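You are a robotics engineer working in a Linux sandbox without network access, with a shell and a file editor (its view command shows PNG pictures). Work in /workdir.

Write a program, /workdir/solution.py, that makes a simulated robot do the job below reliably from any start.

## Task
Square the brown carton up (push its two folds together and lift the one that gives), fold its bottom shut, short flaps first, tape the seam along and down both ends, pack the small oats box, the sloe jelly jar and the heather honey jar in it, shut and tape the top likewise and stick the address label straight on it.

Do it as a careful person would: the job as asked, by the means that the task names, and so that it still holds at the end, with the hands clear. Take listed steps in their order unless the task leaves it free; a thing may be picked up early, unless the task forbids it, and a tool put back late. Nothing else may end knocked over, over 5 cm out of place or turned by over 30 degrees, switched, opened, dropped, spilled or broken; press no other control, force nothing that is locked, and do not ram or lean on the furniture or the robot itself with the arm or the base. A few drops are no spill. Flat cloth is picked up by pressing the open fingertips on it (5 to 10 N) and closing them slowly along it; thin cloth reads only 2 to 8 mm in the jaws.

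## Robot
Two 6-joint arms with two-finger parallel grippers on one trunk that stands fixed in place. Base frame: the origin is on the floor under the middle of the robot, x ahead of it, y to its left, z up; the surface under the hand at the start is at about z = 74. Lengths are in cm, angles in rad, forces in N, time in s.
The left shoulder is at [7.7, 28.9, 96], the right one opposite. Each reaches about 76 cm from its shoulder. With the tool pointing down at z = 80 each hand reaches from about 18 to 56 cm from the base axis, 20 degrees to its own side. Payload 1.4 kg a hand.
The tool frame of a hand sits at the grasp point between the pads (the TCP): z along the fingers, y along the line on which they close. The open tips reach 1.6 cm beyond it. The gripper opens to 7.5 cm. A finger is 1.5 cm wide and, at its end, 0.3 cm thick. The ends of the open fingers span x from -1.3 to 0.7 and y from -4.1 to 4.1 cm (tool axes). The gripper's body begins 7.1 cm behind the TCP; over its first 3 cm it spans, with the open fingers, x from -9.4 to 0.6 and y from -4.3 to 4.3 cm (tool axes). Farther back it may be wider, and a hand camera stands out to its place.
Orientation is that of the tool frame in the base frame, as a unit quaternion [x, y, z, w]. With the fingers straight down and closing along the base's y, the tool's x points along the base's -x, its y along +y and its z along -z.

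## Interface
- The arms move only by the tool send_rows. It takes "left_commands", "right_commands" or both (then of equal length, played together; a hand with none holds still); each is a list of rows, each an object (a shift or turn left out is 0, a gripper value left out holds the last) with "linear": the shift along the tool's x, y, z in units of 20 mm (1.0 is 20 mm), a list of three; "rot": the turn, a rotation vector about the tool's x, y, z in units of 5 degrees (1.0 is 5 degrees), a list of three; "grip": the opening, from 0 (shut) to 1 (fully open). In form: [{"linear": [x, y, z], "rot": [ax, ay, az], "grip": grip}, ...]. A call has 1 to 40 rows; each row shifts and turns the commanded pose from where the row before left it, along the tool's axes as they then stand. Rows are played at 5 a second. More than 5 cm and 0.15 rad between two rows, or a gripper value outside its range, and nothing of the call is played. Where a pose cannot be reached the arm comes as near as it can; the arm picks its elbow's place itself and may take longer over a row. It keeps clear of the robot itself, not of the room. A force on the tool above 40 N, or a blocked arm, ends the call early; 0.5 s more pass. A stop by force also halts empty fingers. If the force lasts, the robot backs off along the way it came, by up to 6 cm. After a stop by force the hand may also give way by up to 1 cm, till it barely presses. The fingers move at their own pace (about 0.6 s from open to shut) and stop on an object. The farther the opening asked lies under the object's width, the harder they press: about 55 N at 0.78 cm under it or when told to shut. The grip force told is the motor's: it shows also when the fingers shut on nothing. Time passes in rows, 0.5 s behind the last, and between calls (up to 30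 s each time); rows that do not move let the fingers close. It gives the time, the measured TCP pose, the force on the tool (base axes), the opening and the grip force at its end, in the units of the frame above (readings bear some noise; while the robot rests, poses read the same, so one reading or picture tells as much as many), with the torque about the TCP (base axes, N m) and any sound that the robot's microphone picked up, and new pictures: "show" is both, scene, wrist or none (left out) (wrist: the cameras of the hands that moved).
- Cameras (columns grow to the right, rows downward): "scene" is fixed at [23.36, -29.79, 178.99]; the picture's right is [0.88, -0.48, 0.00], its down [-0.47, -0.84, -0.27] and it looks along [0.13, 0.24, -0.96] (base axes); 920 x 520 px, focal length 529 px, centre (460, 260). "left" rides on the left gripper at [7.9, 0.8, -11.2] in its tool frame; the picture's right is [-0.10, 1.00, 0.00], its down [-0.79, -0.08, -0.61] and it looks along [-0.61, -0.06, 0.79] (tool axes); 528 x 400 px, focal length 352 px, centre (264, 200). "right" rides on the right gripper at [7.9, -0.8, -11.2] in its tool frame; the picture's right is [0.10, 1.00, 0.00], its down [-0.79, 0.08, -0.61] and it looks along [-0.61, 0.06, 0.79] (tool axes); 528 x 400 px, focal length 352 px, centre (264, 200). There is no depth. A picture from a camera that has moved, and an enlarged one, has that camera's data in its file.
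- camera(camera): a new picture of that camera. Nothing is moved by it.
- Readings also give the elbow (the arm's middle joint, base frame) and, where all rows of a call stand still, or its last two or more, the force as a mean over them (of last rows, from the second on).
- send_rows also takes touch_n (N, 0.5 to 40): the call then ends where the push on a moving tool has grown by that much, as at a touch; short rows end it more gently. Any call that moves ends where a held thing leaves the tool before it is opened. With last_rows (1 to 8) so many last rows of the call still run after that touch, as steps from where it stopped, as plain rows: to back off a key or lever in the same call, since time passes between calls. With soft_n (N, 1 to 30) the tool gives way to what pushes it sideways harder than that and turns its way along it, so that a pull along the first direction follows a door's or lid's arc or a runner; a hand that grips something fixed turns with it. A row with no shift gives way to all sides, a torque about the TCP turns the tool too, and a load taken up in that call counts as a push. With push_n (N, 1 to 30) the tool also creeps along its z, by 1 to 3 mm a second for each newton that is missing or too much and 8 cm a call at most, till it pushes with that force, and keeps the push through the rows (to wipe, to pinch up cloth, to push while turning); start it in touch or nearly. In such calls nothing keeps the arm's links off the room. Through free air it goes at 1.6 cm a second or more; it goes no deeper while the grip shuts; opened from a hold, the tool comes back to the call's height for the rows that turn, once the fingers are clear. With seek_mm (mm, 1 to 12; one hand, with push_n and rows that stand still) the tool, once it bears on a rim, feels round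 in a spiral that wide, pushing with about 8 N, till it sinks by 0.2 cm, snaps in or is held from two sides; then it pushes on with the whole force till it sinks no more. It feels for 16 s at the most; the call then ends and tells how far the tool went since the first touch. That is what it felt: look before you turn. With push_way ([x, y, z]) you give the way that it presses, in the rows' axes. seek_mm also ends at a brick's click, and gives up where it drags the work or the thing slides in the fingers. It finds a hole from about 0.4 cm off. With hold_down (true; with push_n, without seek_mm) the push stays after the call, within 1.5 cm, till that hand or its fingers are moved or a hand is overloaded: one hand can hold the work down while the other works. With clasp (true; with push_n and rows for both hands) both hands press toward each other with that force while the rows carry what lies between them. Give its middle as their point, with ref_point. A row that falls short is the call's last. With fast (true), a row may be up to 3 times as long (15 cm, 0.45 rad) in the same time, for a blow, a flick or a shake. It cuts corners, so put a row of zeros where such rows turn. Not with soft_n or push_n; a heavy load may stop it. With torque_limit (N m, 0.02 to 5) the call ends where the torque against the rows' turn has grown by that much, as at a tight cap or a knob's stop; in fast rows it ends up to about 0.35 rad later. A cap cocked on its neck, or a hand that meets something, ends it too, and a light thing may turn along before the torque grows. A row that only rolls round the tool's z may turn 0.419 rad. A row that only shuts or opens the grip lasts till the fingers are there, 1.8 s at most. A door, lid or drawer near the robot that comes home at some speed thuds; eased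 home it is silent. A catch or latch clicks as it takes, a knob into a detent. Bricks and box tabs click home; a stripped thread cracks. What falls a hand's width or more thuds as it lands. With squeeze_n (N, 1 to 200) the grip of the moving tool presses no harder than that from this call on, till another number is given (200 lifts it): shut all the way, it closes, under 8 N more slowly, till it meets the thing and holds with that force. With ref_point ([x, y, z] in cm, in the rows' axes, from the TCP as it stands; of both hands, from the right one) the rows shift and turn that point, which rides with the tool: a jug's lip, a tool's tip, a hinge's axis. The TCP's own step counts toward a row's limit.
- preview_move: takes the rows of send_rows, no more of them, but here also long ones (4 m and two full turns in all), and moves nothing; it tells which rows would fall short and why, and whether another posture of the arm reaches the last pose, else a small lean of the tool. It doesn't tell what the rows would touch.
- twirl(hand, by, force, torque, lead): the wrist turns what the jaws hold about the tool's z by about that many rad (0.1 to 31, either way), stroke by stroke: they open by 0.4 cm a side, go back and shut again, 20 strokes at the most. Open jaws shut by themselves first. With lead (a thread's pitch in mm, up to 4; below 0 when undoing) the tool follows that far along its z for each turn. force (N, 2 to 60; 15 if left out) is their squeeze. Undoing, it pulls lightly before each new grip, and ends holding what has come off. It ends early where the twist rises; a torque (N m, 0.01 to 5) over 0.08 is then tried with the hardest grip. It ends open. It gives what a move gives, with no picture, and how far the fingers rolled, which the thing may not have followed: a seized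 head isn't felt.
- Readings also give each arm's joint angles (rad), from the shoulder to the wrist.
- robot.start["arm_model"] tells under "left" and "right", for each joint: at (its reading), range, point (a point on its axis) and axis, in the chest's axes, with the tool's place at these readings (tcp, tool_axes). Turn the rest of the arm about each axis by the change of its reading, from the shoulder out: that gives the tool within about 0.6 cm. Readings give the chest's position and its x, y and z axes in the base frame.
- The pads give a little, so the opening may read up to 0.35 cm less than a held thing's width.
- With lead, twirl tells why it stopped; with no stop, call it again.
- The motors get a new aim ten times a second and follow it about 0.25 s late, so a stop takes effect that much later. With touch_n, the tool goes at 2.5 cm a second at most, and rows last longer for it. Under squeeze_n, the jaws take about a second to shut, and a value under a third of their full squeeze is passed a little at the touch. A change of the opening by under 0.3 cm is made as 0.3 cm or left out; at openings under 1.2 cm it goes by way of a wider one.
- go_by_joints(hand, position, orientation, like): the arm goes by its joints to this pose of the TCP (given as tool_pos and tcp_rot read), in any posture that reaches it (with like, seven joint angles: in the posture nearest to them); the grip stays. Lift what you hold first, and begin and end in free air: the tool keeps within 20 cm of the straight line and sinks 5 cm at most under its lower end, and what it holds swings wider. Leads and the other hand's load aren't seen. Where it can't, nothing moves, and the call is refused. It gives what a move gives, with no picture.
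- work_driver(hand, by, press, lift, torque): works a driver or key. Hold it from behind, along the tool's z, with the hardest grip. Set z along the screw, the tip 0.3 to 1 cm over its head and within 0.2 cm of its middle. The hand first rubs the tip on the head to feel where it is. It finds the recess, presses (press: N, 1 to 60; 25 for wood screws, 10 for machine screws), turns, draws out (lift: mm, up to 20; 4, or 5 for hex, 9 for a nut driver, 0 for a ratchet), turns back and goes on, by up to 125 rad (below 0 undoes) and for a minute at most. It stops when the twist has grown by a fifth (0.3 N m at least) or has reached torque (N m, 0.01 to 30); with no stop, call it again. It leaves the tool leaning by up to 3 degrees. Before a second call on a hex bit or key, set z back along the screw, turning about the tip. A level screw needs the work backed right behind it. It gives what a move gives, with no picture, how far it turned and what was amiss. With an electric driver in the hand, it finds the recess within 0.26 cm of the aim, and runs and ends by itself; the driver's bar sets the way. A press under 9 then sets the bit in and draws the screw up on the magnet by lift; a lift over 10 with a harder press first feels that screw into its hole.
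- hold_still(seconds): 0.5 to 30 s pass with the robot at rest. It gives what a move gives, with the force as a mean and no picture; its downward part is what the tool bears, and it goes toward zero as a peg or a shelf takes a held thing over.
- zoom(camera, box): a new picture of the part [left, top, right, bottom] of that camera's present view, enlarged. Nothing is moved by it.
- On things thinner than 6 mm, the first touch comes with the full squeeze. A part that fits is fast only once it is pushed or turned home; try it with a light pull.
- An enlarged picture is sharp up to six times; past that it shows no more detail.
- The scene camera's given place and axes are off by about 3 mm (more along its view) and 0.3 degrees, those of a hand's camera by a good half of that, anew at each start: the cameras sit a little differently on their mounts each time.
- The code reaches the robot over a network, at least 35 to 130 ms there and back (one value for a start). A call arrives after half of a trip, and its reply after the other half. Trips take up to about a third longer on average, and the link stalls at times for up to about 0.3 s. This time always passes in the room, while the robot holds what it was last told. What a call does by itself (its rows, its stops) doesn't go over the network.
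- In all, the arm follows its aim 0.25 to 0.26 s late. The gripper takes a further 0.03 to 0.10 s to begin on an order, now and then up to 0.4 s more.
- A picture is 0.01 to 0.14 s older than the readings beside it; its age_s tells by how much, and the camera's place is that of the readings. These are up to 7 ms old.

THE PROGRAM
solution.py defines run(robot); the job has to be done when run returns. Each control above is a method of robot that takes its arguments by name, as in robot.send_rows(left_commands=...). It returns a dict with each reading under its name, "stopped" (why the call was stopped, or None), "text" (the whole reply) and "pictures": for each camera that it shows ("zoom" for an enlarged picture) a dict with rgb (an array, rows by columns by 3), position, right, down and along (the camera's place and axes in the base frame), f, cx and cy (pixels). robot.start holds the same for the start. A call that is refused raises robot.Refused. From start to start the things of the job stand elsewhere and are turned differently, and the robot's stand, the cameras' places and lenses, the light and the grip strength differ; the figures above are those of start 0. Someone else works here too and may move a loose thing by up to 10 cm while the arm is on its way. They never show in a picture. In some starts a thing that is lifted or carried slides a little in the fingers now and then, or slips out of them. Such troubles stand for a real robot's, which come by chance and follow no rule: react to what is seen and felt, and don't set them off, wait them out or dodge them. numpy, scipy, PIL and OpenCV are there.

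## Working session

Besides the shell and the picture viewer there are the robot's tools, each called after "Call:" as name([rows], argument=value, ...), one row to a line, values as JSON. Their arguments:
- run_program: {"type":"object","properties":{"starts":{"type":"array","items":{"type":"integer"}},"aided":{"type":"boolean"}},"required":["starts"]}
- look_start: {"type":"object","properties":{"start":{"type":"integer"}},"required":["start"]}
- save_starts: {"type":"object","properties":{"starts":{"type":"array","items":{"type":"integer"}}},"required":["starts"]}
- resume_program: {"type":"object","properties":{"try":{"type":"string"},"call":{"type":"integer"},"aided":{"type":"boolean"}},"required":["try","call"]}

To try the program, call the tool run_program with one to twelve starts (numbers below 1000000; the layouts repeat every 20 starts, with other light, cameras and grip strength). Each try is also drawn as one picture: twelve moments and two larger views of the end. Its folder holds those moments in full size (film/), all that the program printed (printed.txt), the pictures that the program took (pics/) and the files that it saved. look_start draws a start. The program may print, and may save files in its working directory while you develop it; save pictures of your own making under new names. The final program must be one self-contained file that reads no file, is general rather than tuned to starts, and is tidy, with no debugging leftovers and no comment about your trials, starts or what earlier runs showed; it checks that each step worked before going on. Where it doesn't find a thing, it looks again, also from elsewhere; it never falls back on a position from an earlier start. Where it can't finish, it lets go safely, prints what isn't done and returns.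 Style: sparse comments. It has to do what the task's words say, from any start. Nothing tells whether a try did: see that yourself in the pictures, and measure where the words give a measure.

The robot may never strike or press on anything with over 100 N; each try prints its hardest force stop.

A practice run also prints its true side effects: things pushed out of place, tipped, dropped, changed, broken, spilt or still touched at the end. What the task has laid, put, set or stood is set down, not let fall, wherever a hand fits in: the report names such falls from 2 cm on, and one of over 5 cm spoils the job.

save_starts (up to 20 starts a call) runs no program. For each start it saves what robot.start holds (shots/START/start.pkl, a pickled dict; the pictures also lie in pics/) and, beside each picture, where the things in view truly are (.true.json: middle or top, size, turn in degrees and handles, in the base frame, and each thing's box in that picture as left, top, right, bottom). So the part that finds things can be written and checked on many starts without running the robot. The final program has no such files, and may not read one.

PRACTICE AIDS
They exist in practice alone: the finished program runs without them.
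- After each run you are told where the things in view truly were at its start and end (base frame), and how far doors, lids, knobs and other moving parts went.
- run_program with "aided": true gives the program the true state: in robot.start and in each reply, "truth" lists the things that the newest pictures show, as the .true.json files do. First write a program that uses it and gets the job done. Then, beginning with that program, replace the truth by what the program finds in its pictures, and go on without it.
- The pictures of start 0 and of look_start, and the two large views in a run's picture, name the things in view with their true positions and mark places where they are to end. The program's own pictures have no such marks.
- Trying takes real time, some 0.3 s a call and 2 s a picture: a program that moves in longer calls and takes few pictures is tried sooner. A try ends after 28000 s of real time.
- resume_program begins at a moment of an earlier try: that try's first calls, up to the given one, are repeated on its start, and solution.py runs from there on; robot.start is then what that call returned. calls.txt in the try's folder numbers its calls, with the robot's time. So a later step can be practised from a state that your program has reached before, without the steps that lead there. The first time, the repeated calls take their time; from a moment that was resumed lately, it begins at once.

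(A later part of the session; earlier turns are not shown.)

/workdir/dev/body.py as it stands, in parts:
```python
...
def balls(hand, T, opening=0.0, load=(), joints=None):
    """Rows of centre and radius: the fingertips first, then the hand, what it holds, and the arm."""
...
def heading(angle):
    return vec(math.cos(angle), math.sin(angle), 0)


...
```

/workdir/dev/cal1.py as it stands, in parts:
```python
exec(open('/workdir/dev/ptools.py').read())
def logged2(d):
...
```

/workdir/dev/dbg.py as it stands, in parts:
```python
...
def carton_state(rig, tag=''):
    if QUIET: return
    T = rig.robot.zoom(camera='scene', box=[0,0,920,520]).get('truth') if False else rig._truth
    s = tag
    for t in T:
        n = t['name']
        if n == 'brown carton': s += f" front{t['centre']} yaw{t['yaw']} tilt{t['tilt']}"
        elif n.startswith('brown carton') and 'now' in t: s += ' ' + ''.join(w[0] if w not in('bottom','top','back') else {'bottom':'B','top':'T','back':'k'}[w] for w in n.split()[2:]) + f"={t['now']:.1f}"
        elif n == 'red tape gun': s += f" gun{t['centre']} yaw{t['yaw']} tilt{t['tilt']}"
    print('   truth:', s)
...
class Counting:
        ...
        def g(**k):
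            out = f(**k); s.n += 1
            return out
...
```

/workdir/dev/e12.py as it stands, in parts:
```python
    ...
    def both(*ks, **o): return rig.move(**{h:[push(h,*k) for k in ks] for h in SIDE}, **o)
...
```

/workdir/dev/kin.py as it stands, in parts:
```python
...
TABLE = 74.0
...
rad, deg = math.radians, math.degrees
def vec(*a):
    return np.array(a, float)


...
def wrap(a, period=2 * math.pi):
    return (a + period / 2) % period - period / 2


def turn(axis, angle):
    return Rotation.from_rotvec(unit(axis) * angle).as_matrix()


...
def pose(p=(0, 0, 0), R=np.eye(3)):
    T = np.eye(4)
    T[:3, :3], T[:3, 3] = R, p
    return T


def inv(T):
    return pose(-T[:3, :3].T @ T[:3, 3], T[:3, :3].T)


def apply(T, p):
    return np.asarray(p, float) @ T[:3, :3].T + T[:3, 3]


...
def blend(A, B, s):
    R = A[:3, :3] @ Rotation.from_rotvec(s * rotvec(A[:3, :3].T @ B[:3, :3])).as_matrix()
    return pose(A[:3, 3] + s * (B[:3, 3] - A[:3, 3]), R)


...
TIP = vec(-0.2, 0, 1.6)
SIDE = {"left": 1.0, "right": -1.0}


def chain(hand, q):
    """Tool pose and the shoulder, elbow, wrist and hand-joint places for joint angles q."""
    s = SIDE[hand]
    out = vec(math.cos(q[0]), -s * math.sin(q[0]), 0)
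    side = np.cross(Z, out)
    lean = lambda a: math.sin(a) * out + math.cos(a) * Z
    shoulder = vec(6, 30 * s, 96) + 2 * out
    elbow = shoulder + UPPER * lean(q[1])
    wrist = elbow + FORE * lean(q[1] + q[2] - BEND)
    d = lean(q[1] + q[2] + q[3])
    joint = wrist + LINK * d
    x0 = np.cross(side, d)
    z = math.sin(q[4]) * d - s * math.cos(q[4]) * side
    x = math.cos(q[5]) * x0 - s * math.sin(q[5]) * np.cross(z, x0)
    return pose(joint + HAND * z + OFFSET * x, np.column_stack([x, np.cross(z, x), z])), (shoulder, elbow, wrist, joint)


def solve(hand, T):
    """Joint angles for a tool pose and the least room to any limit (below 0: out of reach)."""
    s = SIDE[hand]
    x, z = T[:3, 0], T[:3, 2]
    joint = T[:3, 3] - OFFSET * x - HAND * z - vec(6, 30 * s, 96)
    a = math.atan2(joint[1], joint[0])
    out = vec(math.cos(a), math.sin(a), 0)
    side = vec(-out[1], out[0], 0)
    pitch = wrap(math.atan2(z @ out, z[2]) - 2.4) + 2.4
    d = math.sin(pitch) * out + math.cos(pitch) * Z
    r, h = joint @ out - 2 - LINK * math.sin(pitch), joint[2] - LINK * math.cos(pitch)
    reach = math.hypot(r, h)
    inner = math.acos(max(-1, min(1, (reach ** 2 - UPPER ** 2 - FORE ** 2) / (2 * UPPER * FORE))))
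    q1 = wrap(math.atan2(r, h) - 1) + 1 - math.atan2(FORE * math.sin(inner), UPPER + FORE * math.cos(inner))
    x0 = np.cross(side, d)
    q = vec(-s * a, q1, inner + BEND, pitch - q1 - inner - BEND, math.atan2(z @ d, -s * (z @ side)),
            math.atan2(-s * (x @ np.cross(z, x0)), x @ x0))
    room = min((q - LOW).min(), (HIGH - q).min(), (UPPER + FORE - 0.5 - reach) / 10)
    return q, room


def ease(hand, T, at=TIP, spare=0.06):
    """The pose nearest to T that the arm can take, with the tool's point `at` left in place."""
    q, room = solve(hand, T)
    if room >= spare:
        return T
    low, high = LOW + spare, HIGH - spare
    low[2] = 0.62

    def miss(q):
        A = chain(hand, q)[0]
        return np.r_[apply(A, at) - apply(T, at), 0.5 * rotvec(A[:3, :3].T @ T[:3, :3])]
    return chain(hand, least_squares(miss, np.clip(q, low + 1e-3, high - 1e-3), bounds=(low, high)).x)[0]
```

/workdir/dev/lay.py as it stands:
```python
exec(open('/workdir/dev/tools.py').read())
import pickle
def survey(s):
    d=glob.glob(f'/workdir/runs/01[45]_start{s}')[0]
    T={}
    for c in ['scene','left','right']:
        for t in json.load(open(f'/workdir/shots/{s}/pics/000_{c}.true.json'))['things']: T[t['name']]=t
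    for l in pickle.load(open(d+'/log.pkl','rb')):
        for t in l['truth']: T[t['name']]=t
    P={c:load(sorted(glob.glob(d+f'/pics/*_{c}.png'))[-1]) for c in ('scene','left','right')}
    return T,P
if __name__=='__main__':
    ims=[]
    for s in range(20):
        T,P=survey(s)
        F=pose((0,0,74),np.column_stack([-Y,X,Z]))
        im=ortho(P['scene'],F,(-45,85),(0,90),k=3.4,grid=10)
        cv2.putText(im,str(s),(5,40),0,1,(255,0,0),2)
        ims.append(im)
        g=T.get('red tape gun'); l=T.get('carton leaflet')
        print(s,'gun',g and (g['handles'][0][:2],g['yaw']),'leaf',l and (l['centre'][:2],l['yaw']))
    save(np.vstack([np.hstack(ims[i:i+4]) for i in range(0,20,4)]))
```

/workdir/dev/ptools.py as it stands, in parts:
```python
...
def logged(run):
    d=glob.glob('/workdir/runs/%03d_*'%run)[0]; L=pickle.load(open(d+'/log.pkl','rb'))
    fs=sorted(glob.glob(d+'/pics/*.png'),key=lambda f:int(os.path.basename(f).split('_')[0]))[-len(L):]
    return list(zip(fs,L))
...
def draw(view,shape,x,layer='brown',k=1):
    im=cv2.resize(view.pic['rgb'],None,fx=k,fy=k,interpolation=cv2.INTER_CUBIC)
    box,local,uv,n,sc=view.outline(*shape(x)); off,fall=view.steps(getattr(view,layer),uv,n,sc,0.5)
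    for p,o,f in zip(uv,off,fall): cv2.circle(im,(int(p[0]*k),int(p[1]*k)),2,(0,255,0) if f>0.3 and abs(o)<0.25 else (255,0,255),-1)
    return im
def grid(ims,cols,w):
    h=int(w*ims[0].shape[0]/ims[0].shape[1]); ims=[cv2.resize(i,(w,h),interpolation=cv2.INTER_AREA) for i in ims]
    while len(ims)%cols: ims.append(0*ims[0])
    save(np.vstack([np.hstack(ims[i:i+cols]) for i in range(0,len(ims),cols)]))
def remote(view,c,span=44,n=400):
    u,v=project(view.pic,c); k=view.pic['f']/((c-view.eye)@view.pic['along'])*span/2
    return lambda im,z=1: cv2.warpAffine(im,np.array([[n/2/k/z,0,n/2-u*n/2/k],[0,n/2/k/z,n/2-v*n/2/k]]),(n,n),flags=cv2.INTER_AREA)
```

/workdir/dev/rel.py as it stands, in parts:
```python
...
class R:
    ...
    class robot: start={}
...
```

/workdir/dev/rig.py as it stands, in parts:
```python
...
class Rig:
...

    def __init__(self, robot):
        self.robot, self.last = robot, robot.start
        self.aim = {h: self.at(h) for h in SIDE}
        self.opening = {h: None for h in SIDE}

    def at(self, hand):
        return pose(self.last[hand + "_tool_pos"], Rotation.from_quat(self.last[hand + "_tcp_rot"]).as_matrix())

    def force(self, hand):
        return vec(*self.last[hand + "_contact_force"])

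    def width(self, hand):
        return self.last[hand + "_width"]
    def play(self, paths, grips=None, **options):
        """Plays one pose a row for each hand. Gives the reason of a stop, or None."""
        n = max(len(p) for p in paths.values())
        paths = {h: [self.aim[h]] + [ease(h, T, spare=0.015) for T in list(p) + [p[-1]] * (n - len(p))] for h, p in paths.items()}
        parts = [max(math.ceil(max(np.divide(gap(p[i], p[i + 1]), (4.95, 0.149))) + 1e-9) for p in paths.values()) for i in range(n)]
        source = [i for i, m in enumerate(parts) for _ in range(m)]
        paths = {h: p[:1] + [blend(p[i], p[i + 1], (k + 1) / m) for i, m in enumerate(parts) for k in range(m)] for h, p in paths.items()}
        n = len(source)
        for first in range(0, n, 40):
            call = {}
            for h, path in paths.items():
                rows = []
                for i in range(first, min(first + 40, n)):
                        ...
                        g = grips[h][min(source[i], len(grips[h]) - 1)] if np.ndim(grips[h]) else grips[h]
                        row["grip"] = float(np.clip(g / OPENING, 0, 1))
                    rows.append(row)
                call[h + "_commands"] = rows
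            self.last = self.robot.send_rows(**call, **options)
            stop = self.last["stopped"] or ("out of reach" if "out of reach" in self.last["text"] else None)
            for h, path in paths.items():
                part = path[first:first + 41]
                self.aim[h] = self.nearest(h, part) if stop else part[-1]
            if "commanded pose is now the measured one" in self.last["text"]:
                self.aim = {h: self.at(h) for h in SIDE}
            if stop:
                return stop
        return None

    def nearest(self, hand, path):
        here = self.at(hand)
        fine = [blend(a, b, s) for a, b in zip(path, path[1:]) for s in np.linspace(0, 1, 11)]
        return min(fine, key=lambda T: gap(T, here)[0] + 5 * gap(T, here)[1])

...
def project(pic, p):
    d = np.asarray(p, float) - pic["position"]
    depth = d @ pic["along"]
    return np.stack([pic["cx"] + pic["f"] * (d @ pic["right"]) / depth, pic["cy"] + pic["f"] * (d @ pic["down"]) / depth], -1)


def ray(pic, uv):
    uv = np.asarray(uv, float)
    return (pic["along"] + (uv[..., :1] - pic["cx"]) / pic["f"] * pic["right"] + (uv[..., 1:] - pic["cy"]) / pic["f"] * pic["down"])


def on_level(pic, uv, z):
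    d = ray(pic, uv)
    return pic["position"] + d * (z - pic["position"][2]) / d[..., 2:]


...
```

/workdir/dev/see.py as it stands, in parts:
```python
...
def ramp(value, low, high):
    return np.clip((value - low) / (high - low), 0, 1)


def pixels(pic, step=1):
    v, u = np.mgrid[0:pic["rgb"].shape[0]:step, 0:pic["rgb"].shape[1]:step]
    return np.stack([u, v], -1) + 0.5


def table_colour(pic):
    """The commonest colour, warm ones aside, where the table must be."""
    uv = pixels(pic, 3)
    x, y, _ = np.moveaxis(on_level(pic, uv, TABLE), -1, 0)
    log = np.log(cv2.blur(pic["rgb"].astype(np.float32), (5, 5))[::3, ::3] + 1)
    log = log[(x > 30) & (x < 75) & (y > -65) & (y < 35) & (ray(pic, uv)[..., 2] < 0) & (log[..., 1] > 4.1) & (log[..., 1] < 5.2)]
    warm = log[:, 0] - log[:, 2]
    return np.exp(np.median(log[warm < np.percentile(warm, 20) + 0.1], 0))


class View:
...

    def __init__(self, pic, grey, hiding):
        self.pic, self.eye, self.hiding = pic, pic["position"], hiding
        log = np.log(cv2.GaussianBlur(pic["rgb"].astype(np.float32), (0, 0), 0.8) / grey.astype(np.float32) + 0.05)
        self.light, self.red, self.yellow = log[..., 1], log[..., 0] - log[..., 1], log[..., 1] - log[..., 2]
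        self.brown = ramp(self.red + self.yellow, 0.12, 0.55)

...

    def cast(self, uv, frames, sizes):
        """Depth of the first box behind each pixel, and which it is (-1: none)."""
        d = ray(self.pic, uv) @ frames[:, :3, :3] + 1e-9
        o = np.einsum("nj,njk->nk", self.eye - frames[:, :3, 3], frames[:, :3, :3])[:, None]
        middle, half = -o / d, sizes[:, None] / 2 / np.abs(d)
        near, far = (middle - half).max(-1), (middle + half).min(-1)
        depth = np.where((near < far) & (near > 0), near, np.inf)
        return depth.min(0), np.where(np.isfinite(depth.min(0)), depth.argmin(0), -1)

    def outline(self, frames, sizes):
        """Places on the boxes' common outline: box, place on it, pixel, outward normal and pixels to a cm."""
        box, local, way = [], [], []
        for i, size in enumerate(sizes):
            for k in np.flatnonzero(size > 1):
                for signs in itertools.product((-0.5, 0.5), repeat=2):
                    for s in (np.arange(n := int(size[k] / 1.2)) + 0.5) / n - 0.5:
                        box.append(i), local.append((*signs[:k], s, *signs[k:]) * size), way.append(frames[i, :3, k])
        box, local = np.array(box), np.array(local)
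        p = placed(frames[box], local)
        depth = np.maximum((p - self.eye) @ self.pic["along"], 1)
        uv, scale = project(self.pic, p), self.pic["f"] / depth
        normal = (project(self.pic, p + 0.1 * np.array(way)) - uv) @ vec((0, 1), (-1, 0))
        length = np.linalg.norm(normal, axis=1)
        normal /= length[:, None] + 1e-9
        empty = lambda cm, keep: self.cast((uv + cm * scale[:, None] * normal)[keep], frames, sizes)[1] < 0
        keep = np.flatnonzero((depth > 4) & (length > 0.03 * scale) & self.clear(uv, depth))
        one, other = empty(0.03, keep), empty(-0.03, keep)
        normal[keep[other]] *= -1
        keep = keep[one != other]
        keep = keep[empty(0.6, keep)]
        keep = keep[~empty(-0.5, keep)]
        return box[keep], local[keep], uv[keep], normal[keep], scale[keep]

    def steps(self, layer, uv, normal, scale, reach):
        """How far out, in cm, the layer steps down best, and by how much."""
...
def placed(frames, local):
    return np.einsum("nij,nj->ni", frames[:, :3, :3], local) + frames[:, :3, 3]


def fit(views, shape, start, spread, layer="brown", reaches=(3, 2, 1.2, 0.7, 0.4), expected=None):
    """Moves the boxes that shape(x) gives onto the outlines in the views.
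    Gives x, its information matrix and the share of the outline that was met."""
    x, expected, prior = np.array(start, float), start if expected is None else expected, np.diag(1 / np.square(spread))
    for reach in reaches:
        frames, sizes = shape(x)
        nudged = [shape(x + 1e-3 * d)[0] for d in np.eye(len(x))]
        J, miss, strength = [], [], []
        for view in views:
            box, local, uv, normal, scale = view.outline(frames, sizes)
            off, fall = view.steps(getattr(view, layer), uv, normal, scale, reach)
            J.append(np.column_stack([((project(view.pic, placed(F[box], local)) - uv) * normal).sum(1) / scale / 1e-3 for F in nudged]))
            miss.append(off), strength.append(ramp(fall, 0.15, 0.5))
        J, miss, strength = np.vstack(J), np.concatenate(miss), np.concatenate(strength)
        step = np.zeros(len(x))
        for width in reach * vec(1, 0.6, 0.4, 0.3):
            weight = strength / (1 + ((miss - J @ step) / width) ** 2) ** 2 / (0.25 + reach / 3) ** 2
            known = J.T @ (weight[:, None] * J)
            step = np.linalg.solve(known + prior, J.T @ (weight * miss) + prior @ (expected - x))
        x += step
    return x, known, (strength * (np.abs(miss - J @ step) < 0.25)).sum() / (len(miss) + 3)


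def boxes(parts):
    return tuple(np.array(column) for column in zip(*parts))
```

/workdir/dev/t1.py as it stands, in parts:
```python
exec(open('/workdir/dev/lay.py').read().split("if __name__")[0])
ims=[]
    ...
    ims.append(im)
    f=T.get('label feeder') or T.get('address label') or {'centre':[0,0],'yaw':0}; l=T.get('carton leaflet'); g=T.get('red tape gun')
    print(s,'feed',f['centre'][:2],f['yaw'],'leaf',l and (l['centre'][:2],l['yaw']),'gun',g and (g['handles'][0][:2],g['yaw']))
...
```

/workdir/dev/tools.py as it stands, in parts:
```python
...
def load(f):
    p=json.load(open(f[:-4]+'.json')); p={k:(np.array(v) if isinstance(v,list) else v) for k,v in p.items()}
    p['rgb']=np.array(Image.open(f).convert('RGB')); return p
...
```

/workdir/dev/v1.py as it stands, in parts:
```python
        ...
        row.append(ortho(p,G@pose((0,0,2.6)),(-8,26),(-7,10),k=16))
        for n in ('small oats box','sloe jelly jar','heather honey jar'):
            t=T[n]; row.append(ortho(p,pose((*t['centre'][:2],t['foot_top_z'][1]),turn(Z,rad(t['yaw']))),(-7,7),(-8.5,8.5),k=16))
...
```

View /workdir/pics/z.jpg

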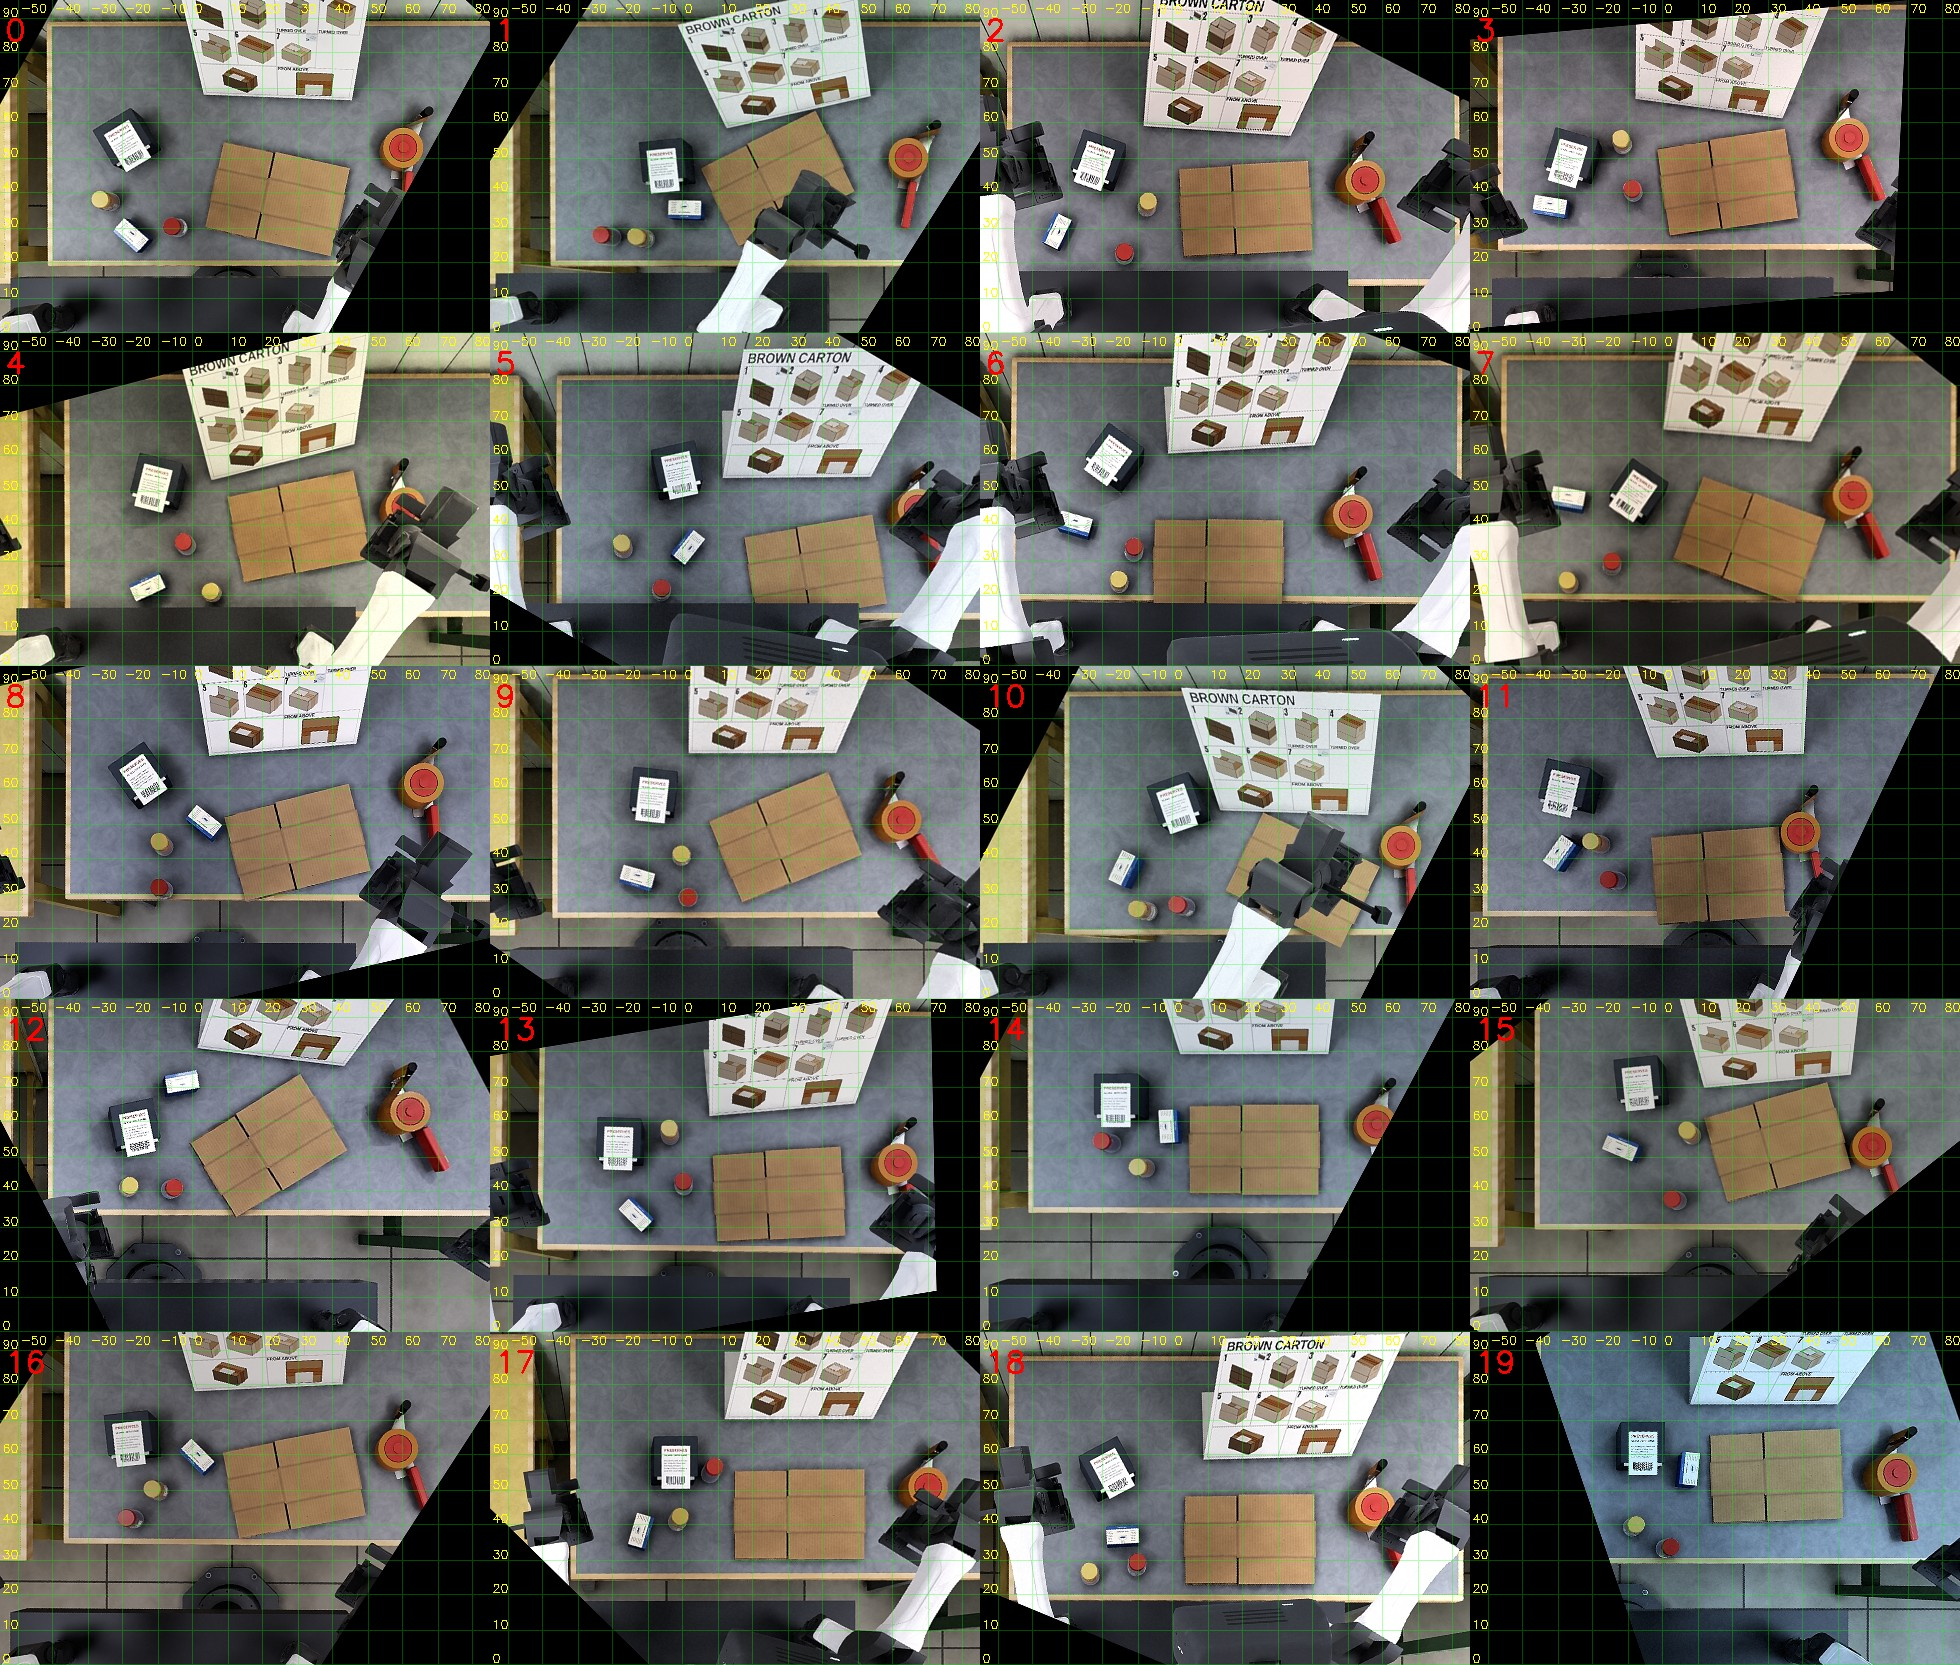

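```bash
cd /workdir/dev; mkdir -p old10; cp *.py old10/; python3 - <<'E'
import re
k=open('kin.py').read()
k=k.replace('''SIDE = {"left": 1.0, "right": -1.0}


def chain(hand, q):
    """Tool pose and the shoulder, elbow, wrist and hand-joint places for joint angles q."""
    s = SIDE[hand]
''','''SIDE = {"left": 1.0, "right": -1.0}
AS_READ = np.zeros(9)
SKEW = dict.fromkeys(SIDE, AS_READ)  # how far each arm's six joints and its foot lie off their readings


def chain(hand, q, skew=None):
    """Tool pose and the shoulder, elbow, wrist and hand-joint places for joint readings q."""
    s, skew = SIDE[hand], SKEW[hand] if skew is None else skew
    q = q + skew[:6]
''').replace("shoulder = vec(6, 30 * s, 96) + 2 * out","shoulder = vec(6, 30 * s, 96) + skew[6:] + 2 * out")
k=k.replace('''def solve(hand, T):
    """Joint angles for a tool pose and the least room to any limit (below 0: out of reach)."""
    s = SIDE[hand]
''','''def solve(hand, T, skew=None):
    """Joint readings for a tool pose and the least room to any limit (below 0: out of reach)."""
    s, skew = SIDE[hand], SKEW[hand] if skew is None else skew
''').replace("HAND * z - vec(6, 30 * s, 96)","HAND * z - vec(6, 30 * s, 96) - skew[6:]").replace("x @ x0))\n","x @ x0)) - skew[:6]\n")
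k=k.replace('''def ease(''','''def as_read(hand, T):
    return chain(hand, solve(hand, T)[0], AS_READ)[0]


def as_true(hand, T):
    return chain(hand, solve(hand, T, AS_READ)[0])[0]


def ease(''')
open('kin.py','w').write(k)
r=open('rig.py').read()
a=r.index('    def __init__'); b=r.index('    def force')
r=r[:a]+'''    def __init__(self, robot):
        self.robot, self.last = robot, robot.start
        SKEW.update(dict.fromkeys(SIDE, AS_READ))
        self.aim = {h: self.at(h) for h in SIDE}

    def reading(self, hand):
        return pose(self.last[hand + "_tool_pos"], Rotation.from_quat(self.last[hand + "_tcp_rot"]).as_matrix())

    def at(self, hand):
        return as_true(hand, self.reading(hand))

'''+r[b:]
r=r.replace("paths = {h: [self.aim[h]] + [ease(h, T, spare=0.015) for T in list(p) + [p[-1]] * (n - len(p))] for h, p in paths.items()}",
"paths = {h: [self.aim[h]] + [ease(h, T, spare=0.015) for T in list(p) + [p[-1]] * (n - len(p))] for h, p in paths.items()}\n        paths = {h: [as_read(h, T) for T in p] for h, p in paths.items()}")
r=r.replace("self.aim[h] = self.nearest(h, part) if stop else part[-1]","self.aim[h] = as_true(h, self.nearest(h, part) if stop else part[-1])").replace("        here = self.at(hand)\n        fine = [blend(a","        here = self.reading(hand)\n        fine = [blend(a")
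open('rig.py','w').write(r)
s=open('see.py').read()
a=s.index('def table_colour'); b=s.index('    def cast')
s=s[:a]+'''def table_top(pic):
    """Log colours of the pixels where the table must be."""
    uv = pixels(pic, 3)
    x, y, _ = np.moveaxis(on_level(pic, uv, TABLE), -1, 0)
    log = np.log(cv2.blur(pic["rgb"].astype(np.float32), (5, 5))[::3, ::3] + 1)
    return log[(x > 30) & (x < 78) & (y > -70) & (y < 35) & (ray(pic, uv)[..., 2] < 0) & (log[..., 1] > 4.1) & (log[..., 1] < 5.3)]


def table_colour(pics):
    log = np.vstack([table_top(pic) for pic in pics])
    warm = log[:, 0] - log[:, 2]
    return np.median(log[warm < np.percentile(warm, 20) + 0.1], 0)


def corners(frame, size):
    return apply(frame, vec(*itertools.product((-0.5, 0.5), repeat=3)) * size)


class View:
    """A picture with its colours measured against the table's, and how far each pixel sees before the robot hides it."""

    def __init__(self, pic, grey, hiding):
        self.pic, self.eye = pic, pic["position"]
        top = table_top(pic) - grey
        plain = top[np.ptp(top, axis=1) < 0.1, 1]
        grey = grey + (np.median(plain) if len(plain) > 1500 else 0)
        log = np.log(cv2.GaussianBlur(pic["rgb"].astype(np.float32), (0, 0), 0.8) / np.exp(grey).astype(np.float32) + 0.05)
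        light, red, yellow = log[..., 1], log[..., 0] - log[..., 1], log[..., 1] - log[..., 2]
        self.light, self.brown = light, ramp(red + yellow, 0.12, 0.55)
        self.scarlet = ramp(red - 0.6 * yellow, 0.3, 0.7)
        self.gold = ramp(yellow - 1.5 * red, 0.05, 0.3) * ramp(light, -0.1, 0.15) * ramp(yellow, 0.15, 0.35)
        self.white = ramp(light, 0.2, 0.45) * ramp(red + yellow, 0.4, 0.2)
        self.packet = np.maximum(self.white, ramp(-red - yellow, 0.35, 0.7))
        self.rim = np.maximum(self.white, self.brown)
        self.cover = np.full(light.shape, 999, np.float32)
        depths = (hiding[:, :3] - self.eye) @ pic["along"]
        for (*centre, r), depth in sorted(zip(hiding.tolist(), depths), key=lambda ball: -ball[1]):
            if depth > r + 1:
                wide = pic["f"] * r * np.linalg.norm(centre - self.eye) / depth ** 2
                cv2.circle(self.cover, project(pic, centre).astype(int).tolist(), int(wide + 1), float(depth - r), -1)

    def hide(self, parts, grow=1.0):
        for frame, size in parts:
            points = corners(frame, size + 2 * grow)
            if ((points - self.eye) @ self.pic["along"]).min() > 2:
                cv2.fillConvexPoly(self.cover, cv2.convexHull(project(self.pic, points).astype(np.int32)), 0)

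    def read(self, layer, uv):
        return map_coordinates(getattr(self, layer), [uv[..., 1] - 0.5, uv[..., 0] - 0.5], order=1, mode="nearest")

    def clear(self, uv, depth, border=3):
        """Whether these pixels are in the picture and show what lies at that depth."""
        within = np.clip(uv, border, vec(*self.cover.shape[::-1]) - border)
        return (within == uv).all(-1) & (depth > 4) & (self.cover[within[..., 1].astype(int), within[..., 0].astype(int)] > depth)

'''+s[b:]
s=s.replace("keep = np.flatnonzero((depth > 4) & (length","keep = np.flatnonzero((length")
a=s.index('def fit('); 
s=s[:a]+'''def boxes(parts):
    return tuple(np.array(column) for column in zip(*parts))


def fit(views, shape, start, spread, layer, reaches=(3, 2, 1.2, 0.7, 0.4), expected=None, warp=None):
    """Moves the boxes that shape(x) gives onto the outlines in the views; warp(x, view) is what a view has amiss.
    Gives x, how uncertain it is and the share of the outline that was met."""
    x, expected, prior = np.array(start, float), start if expected is None else expected, np.diag(1 / np.square(spread))
    for reach in reaches:
        xs = np.vstack([x, x + 1e-3 * np.eye(len(x))])
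        shapes = [boxes(shape(one)) for one in xs]
        J, miss, strength = [], [], []
        for view in views:
            frames, *nudged = [warp(one, view) @ F if warp else F for one, (F, _) in zip(xs, shapes)]
            box, local, uv, normal, scale = view.outline(frames, shapes[0][1])
            off, fall = view.steps(layer, uv, normal, scale, reach)
            J.append(np.column_stack([((project(view.pic, placed(F[box], local)) - uv) * normal).sum(1) / scale / 1e-3 for F in nudged]))
            miss.append(off), strength.append(ramp(fall, 0.15, 0.5))
        J, miss, strength = np.vstack(J), np.concatenate(miss), np.concatenate(strength)
        step = np.zeros(len(x))
        for width in reach * vec(1, 0.6, 0.4, 0.3):
            weight = strength / (1 + ((miss - J @ step) / width) ** 2) ** 2 / (0.25 + reach / 3) ** 2
            doubt = np.linalg.inv(J.T @ (weight[:, None] * J) + prior)
            step = doubt @ (J.T @ (weight * miss) + prior @ (expected - x))
        x += step
    return x, np.sqrt(np.diag(doubt)), (strength * (np.abs(miss - J @ step) < 0.25)).sum() / (len(miss) + 3)


def chart(views, layer, xs, ys, z):
    """The layer as seen from above at this height, and where it is known."""
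    points = np.stack([*np.meshgrid(xs, ys, indexing="ij"), np.full((len(xs), len(ys)), z)], -1)
    total, weight = np.zeros((2, len(xs), len(ys)))
    for view in views:
        uv, depth = np.nan_to_num(project(view.pic, points)), (points - view.eye) @ view.pic["along"]
        trust = view.clear(uv, depth) * np.minimum(view.pic["f"] / np.maximum(depth, 1), 10) * (view.eye[2] - z) / np.linalg.norm(points - view.eye, axis=-1)
        total, weight = total + trust * view.read(layer, uv), weight + trust
    return (total / (weight + 1e-6)).astype(np.float32), (weight > 0).astype(np.float32)


def search(views, layer, parts, area, yaws):
    """The place and turn where the level parts stand out best in the layer, and by how much."""
    points = np.vstack([corners(*part) for part in parts])
    radius = np.linalg.norm(points[:, :2], axis=1).max()
    cell, ring = (0.5, 1.5) if radius < 18 else (1.0, 2.0)
    n = int((radius + ring) / cell) + 1
    xs, ys = (np.arange(low - n * cell, high + n * cell, cell) for low, high in area)
    seen, known = chart(views, layer, xs, ys, points[:, 2].mean())
    best = -1.0, None
    for yaw in np.radians(yaws):
        inside = np.zeros((2 * n + 1,) * 2, np.uint8)
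        for part in parts:
            drawn = (corners(*part) @ turn(Z, yaw).T)[:, 1::-1] / cell + n
            cv2.fillConvexPoly(inside, cv2.convexHull(np.round(16 * drawn).astype(np.int32)), 1, shift=4)
        away = cv2.distanceTransform(1 - inside, cv2.DIST_L2, 3) * cell
        mean = lambda mask, least: np.divide(*(np.maximum(cv2.filter2D(a, -1, mask / mask.sum()), b) for a, b in ((seen, 0), (known, least))))
        score = (mean(inside.astype(np.float32), 0.7) - mean(((away > cell) & (away <= cell + ring)).astype(np.float32), 0.3))[n:-n, n:-n]
        i, j = np.unravel_index(score.argmax(), score.shape)
        best = max(best, (score[i, j], vec(xs[n + i], ys[n + j], yaw)), key=lambda b: b[0])
    return best


def disc(centre, across, height):
    return [(pose(centre, turn(Z, rad(a))), vec(across, 0.27 * across, height)) for a in range(0, 180, 30)]


def lay(x, parts):
    T = pose((x[0], x[1], 0), turn(Z, x[2]))
    return [(T @ frame, size) for frame, size in parts]


def slab(centre, size):
    return [(pose(centre), vec(*size))]


def table_edge(views, axis, low, high):
    """Where the table's pale rim runs: the near one (axis 0) or the left one (axis 1)."""
    spans = [np.arange(36, 70, 1.0), np.arange(-65, 30, 1.0)]
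    spans[axis] = np.arange(low - 3, high + 3, 0.5)
    seen, known = (np.moveaxis(a, axis, 0) for a in chart(views, "rim", *spans, TABLE))
    ridge = (seen[6:-6] - np.maximum(seen[:-12], seen[12:])).clip(0) * known[:-12] * known[12:]
    share = ridge.sum(1) / np.maximum(known[6:-6].sum(1), 10)
    return spans[axis][6 + np.argmax(share > 0.7 * share.max())] if share.max() > 0.2 else None


# The layer that shows a thing, its parts in that layer, the turns to try, and the room that it takes.
SHEET = pose((0, 0, TABLE), turn(Y, rad(20))) @ pose((0, 0, 14.1))
JAR = slab((0, 0, TABLE + 3.1), (5.2, 5.2, 6.2))
LOOKS = {
    "leaflet": ("white", slab((3, 0, TABLE), (6, 42, 0.1)), range(-40, 41, 5), [(SHEET @ pose(X), vec(2, 42, 28.2))]),
    "label": ("white", slab((0, 0, TABLE + 7.5), (11.4, 7.6, 0.02)), range(-90, 90, 6),
              slab((2.6, 0, TABLE + 3.7), (11.8, 12, 7.4)) + slab((0, 0, TABLE + 7.5), (11.4, 7.6, 0.2))),
    "gun": ("scarlet", slab((0, 0, TABLE + 2.9), (12, 3.2, 2.4)) + disc((12.4, 2.6, TABLE + 5.5), 7.4, 0.1), range(0, 360, 6),
            slab((0, 0, TABLE + 2.9), (12, 3.2, 2.4)) + disc((12.4, 2.6, TABLE + 2.9), 10.7, 5.8)[::2] + slab((20, -2, TABLE + 2.9), (9, 6, 5.8))),
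    "flat": ("brown", slab((7.5, 0, TABLE + 0.45), (37.2, 25.0, 0.9)), range(-150, -29, 4), []),
    "sloe": ("scarlet", disc((0, 0, TABLE + 5.7), 4.6, 1.0), [0], JAR),
    "honey": ("gold", disc((0, 0, TABLE + 5.7), 4.6, 1.0), [0], JAR),
    "oats": ("packet", slab((0, 0, TABLE + 1.8), (9, 5, 3.6)), range(0, 180, 10), slab((0, 0, TABLE + 1.8), (9, 5, 3.6))),
}
EVERYWHERE = (16, 84), (-82, 42)


def spot(views, name, area=EVERYWHERE):
    """Place and turn of a thing on the table, or None."""
    layer, parts, yaws, _ = LOOKS[name]
    score, x = search(views, layer, parts, area, yaws)
    outline = [(SHEET, vec(0.1, 42, 28.2))] if name == "leaflet" else parts
    x, _, share = fit(views, lambda x: lay(x, outline), x, (2, 2, 0.2 if len(yaws) > 1 else 1e-3), layer, (2, 1.2, 0.7, 0.4))
    spot.last = score, share
    return x if score > 0.3 and share > 0.2 else None
'''
open('see.py','w').write(s)
E
cat > t2.py <<'E'
exec(open('/workdir/dev/ptools.py').read()); exec(open('/workdir/dev/lay.py').read().split("if __name__")[0].split('\n',1)[1])
def truths(T):
    o={}
    for k,n in (('label','address label'),('sloe','sloe jelly jar'),('honey','heather honey jar'),('oats','small oats box'),('flat','brown carton')):
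        if n in T: o[k]=vec(*T[n]['centre'][:2],rad(T[n]['yaw']+(90 if k=='label' else 0)))
    if 'red tape gun' in T: g=T['red tape gun']; o['gun']=vec(*g['handles'][0][:2],rad(g['yaw']))
    if 'carton leaflet' in T: g=T['carton leaflet']; a=rad(g['yaw']+90); o['leaflet']=vec(*(vec(*g['centre'])-9.65*heading(a))[:2],a)
    return o
if __name__=='__main__':
  for s in map(int,sys.argv[1:]):
    T,P=survey(s); l=pickle.load(open(glob.glob(f'/workdir/runs/01[45]_start{s}')[0]+'/log.pkl','rb'))[-1]; tr=truths(T); t=time.time()
    hid=np.vstack([balls(h,l[h],0)+vec(0,0,0,1.3) for h in SIDE])
    V=[View(P['scene'],table_colour([P['scene']]),hid)]
    out=f"{s} e{table_edge(V,0,12,42)} {table_edge(V,1,25,60)}"
    for n in LOOKS:
        x=spot(V,n)
        if x is None: out+=f" {n[:2]} NONE{np.round(spot.last,1)}"; continue
        e=x-tr[n] if n in tr else None
        out+=f" {n[:2]} {spot.last[0]:.1f}/{spot.last[1]:.1f}"+('' if e is None else f"({np.hypot(*e[:2]):.1f}"+('' if n in('sloe','honey') else f",{deg(wrap(e[2],math.pi)):.0f}")+')')
        for v in V: v.hide(lay(x,LOOKS[n][3] or LOOKS[n][1]),0.5)
    print(out.replace('0.','.'),'%.1fs'%(time.time()-t))
E
python3 t2.py $(seq 0 19)
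```

```text
0 e19.5 None le NONE[.4 .2] la .9/.9(.3,-0) gu .8/.7(1.2,2) fl .9/.8(.3,-1) sl .9/.8(.5) ho .7/.5(.3) oa .9/.8(.5,1) 1.9s
1 e19.0 None le .4/.2(15.5,-2) la .9/1.0(1.1,-0) gu .8/.7(1.1,2) fl .9/.8(1.1,1) sl .9/.8(.9) ho .8/.8(1.1) oa .9/.8(1.0,-1) 2.0s
2 eNone 46.5 le NONE[.4 .2] la .9/.9(.6,-0) gu .8/.6(1.3,-2) fl 1.0/.6(.6,0) sl .9/.8(.5) ho .8/.8(.5) oa .9/.7(.4,-1) 2.1s
3 e24.0 None le NONE[.4 .2] la .9/.9(.3,0) gu .9/.6(.9,2) fl .9/.7(.1,0) sl .9/.8(.2) ho .8/.8(.3) oa .9/.9(.2,-0) 2.0s
4 eNone None le .4/.3(26.7,2) la .9/.9(.2,0) gu NONE[.3 .1] fl 1.0/.7(.1,1) sl .9/.8(.2) ho .8/.8(.1) oa .8/.4(.7,-1) 1.9s
5 eNone None le NONE[.5 .2] la .9/.9(.7,0) gu NONE[.2 .1] fl .9/.6(.8,1) sl .8/.8(.6) ho .8/.8(.6) oa .9/.8(.5,-0) 2.0s
6 e18.5 46.0 le NONE[.4 .2] la .9/.9(.5,-0) gu .9/.6(.8,-2) fl .9/.5(.2,1) sl .8/.8(.2) ho .8/.8(.2) oa .8/.7(.2,-2) 2.0s
7 e18.5 45.0 le NONE[.4 .1] la .9/.9(.5,0) gu .8/.7(.2,-1) fl .9/.5(.6,-0) sl .9/.8(.5) ho .8/.8(.4) oa .9/.8(.6,0) 2.0s
8 e28.0 None le NONE[.4 .1] la .8/1.0(.5,-0) gu .8/.6 fl .8/.7(.6,1) sl .9/.8(.5) ho .8/.7(.5) oa .9/.9(.6,-1) 1.9s
9 e23.5 None le NONE[.3 .1] la .9/.9(.8,-0) gu .8/.7(1.5,-1) fl .9/.6(.8,-0) sl .8/.9(.7) ho .8/.8(.8) oa .8/.8(.9,-1) 2.0s
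10 e18.0 None le NONE[.6 .1] la .9/.9(.8,-0) gu .8/.8(1.0,2) fl NONE[.3 . ] sl .9/.8(.8) ho .8/.6(1.0) oa .7/.9(.9,-0) 2.0s
11 e23.5 None le .3/.6 la .9/.9(.4,0) gu .8/.8(.5,3) fl .9/.6(.4,-0) sl .9/.8(.3) ho .8/.5(.3) oa .7/.7(.3,1) 2.0s
12 e33.5 41.5 le NONE[.3 .2] la .8/.9(.6,-0) gu .8/.6 fl .9/.6(.6,-1) sl .9/.8(.5) ho .8/.8(.5) oa .9/.7(.7,-0) 1.8s
13 e23.0 4.5 le .4/.2(17.3,-8) la .9/.9(.8,-1) gu .6/.6(7.3,38) fl .9/.6(1.0,-1) sl .8/.8(.8) ho .8/.8(1.0) oa .9/.9(.7,-0) 1.9s
14 e34.0 None le .4/.5 la .9/.9(.3,0) gu .6/.8(8.7,38) fl .9/.7(.4,-0) sl .9/.8(.4) ho .6/.5(.2) oa .9/.8(.3,0) 1.9s
15 e29.5 None le NONE[.3 .1] la .9/.9(.4,-0) gu .8/.7(1.3,2) fl .9/.6(.4,-0) sl .9/.8(.4) ho .8/.8(.4) oa .8/.9(.5,1) 1.9s
16 e34.5 None le .3/.3 la .9/1.0(.7,-1) gu .9/.7 fl .9/.6(.4,-1) sl .7/.7(.7) ho .8/.8(.7) oa .8/.9(.6,-1) 2.0s
17 e24.5 31.5 le NONE[.3 .1] la .9/1.0(.8,-0) gu .5/.5(5.4,21) fl 1.0/.7(.8,0) sl .9/.8(.7) ho .8/.8(.8) oa .8/.9(.8,0) 1.9s
18 e18.5 None le NONE[.4 . ] la .9/.9(.3,0) gu .5/.8(6.3,29) fl .9/.7(.4,0) sl .9/.8(.3) ho .8/.8(.3) oa .9/.8(.2,-1) 2.0s
19 e29.0 None le .5/.4 la .7/.9(.5,-0) gu .7/.8(1.8,-51) fl 1.0/.8(.7,1) sl .9/.8(.5) ho .8/.8(.7) oa .9/.9(.5,-1) 1.9s
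```

```bash
cd /workdir/dev; python3 - <<'E'
s=open('see.py').read()
a=s.index('def search'); b=s.index('def disc')
s=s[:a]+'''def footprint(parts, yaw, cell, n):
    mask = np.zeros((2 * n + 1,) * 2, np.uint8)
    for part in parts:
        drawn = (corners(*part) @ turn(Z, yaw).T)[:, 1::-1] / cell + n
        cv2.fillConvexPoly(mask, cv2.convexHull(np.round(16 * drawn).astype(np.int32)), 1, shift=4)
    return mask


def search(views, layer, parts, area, yaws, blind=()):
    """By how much the level parts stand out from what is round them (but for `blind`), at their best place and turn."""
    points = np.vstack([corners(*part) for part in parts])
    radius = np.linalg.norm(points[:, :2], axis=1).max()
    cell, ring = (0.5, 1.5) if radius < 18 else (1.0, 2.0)
    n = int((radius + ring) / cell) + 1
    xs, ys = (np.arange(low - n * cell, high + n * cell, cell) for low, high in area)
    seen, known = chart(views, layer, xs, ys, points[:, 2].mean())
    mean = lambda mask, least: np.divide(*(np.maximum(cv2.filter2D(a, -1, mask / mask.sum()), b) for a, b in ((seen, 0), (known, least))))
    best = -1.0, None
    for yaw in np.radians(yaws):
        inside = footprint(parts, yaw, cell, n)
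        away = cv2.distanceTransform(1 - inside, cv2.DIST_L2, 3) * cell
        score = (mean(inside, 0.7) - mean((away > cell) & (away <= cell + ring) & (footprint(blind, yaw, cell, n) == 0), 0.3))[n:-n, n:-n]
        i, j = np.unravel_index(score.argmax(), score.shape)
        best = max(best, (score[i, j], vec(xs[n + i], ys[n + j], yaw)), key=lambda b: b[0])
    return best


'''+s[b:]
s=s.replace('''    ridge = (seen[6:-6] - np.maximum(seen[:-12], seen[12:])).clip(0) * known[:-12] * known[12:]
    share = ridge.sum(1) / np.maximum(known[6:-6].sum(1), 10)
    return spans[axis][6 + np.argmax(share > 0.7 * share.max())] if share.max() > 0.2 else None''','''    both = known[4:] * known[:-4]
    share = ((seen[4:] - seen[:-4]).clip(0) * both).sum(1) / np.maximum(both.sum(1), 15)
    return spans[axis][4 + np.argmax(share > 0.3)] if share.max() > 0.3 else None''').replace('def table_edge(views, axis, low, high):','def table_edge(views, axis, outward):').replace("spans[axis] = np.arange(low - 3, high + 3, 0.5)","spans[axis] = outward").replace("runs: the near one (axis 0) or the left one (axis 1).","begins along these places on an axis, or None.")
s=s.replace('''    score, x = search(views, layer, parts, area, yaws)
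    outline = [(SHEET, vec(0.1, 42, 28.2))] if name == "leaflet" else parts
''','''    outline, blind = ([(SHEET, vec(0.1, 42, 28.2))], slab((14, 0, 0), (20, 60, 1))) if name == "leaflet" else (parts, ())
    score, x = search(views, layer, parts, area, yaws, blind)
''')
open('see.py','w').write(s)
t=open('t2.py').read()
t=t.replace('''out=f"{s} e{table_edge(V,0,12,42)} {table_edge(V,1,25,60)}"''','out=""; ims=[]').replace("print(out.replace('0.','.'),'%.1fs'%(time.time()-t))","print(s,table_edge(V,0,np.arange(44,11,-0.5)),table_edge(V,1,np.arange(22,60,0.5)),out)").replace("        e=x-tr","        if n=='gun': G.append(remote(V[0],apply(pose((*x[:2],77),turn(Z,x[2])),(8,0,0)),40,300)(draw(V[0],lambda x:boxes(lay(x,LOOKS[n][1])),x,'scarlet',2),2))\n        if n not in ('leaflet','gun'): [v.hide(lay(x,LOOKS[n][3] or LOOKS[n][1]),0.5) for v in V]; continue\n        e=x-tr").replace("  for s in map","  G=[]\n  for s in map")+"  grid(G,6,250)\n"
open('t2.py','w').write(t)
p=open('ptools.py').read().replace("view.steps(getattr(view,layer),","view.steps(layer,"); open('ptools.py','w').write(p)
E
python3 t2.py $(seq 0 19)
```

```text
0 20.5 40.5  le 0.7/0.5 gu 0.8/0.7(1.2,2)
1 20.5 36.5  le 0.7/0.6(1.4,-0) gu 0.8/0.7(1.1,2)
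2 None 46.0  le 0.7/0.7(0.7,0) gu 0.8/0.6(1.3,-2)
3 25.0 46.0  le 0.6/0.7 gu 0.9/0.6(0.9,2)
4 None 35.5  le 0.7/0.6(0.4,0) gu NONE[0.3 0.1]
5 None 35.0  le 0.7/0.4(0.2,0) gu NONE[0.2 0.1]
6 20.0 45.0  le 0.7/0.4 gu 0.9/0.6(0.8,-2)
7 20.5 45.0  le 0.7/0.5 gu 0.8/0.7(0.2,-1)
8 30.0 35.0  le 0.7/0.6 gu 0.8/0.6
9 24.5 36.0  le 0.7/0.6 gu 0.8/0.7(1.5,-1)
10 19.5 29.5  le 0.7/0.6(0.6,0) gu 0.8/0.8(1.0,2) fl NONE[0.3 0. ]
11 25.0 50.0  le 0.7/0.6 gu 0.8/0.8(0.5,3)
12 34.5 40.0  le 0.6/0.4 gu 0.8/0.6
13 24.5 40.0  le 0.7/0.5(1.0,-0) gu 0.6/0.6(7.3,38)
14 35.5 40.0  le 0.7/0.5 gu 0.6/0.8(8.7,38)
15 30.5 35.5  le 0.7/0.4 gu 0.8/0.7(1.3,2)
16 36.0 35.5  le 0.7/0.5 gu 0.9/0.7
17 26.0 31.0  le 0.7/0.4 gu 0.5/0.5(5.4,21)
18 20.0 45.5  le 0.7/0.2(50.8,-3) gu 0.5/0.7(13.2,-61)
19 30.0 None  le NONE[0.7 0. ] gu 0.8/0.6(0.6,-1)
```

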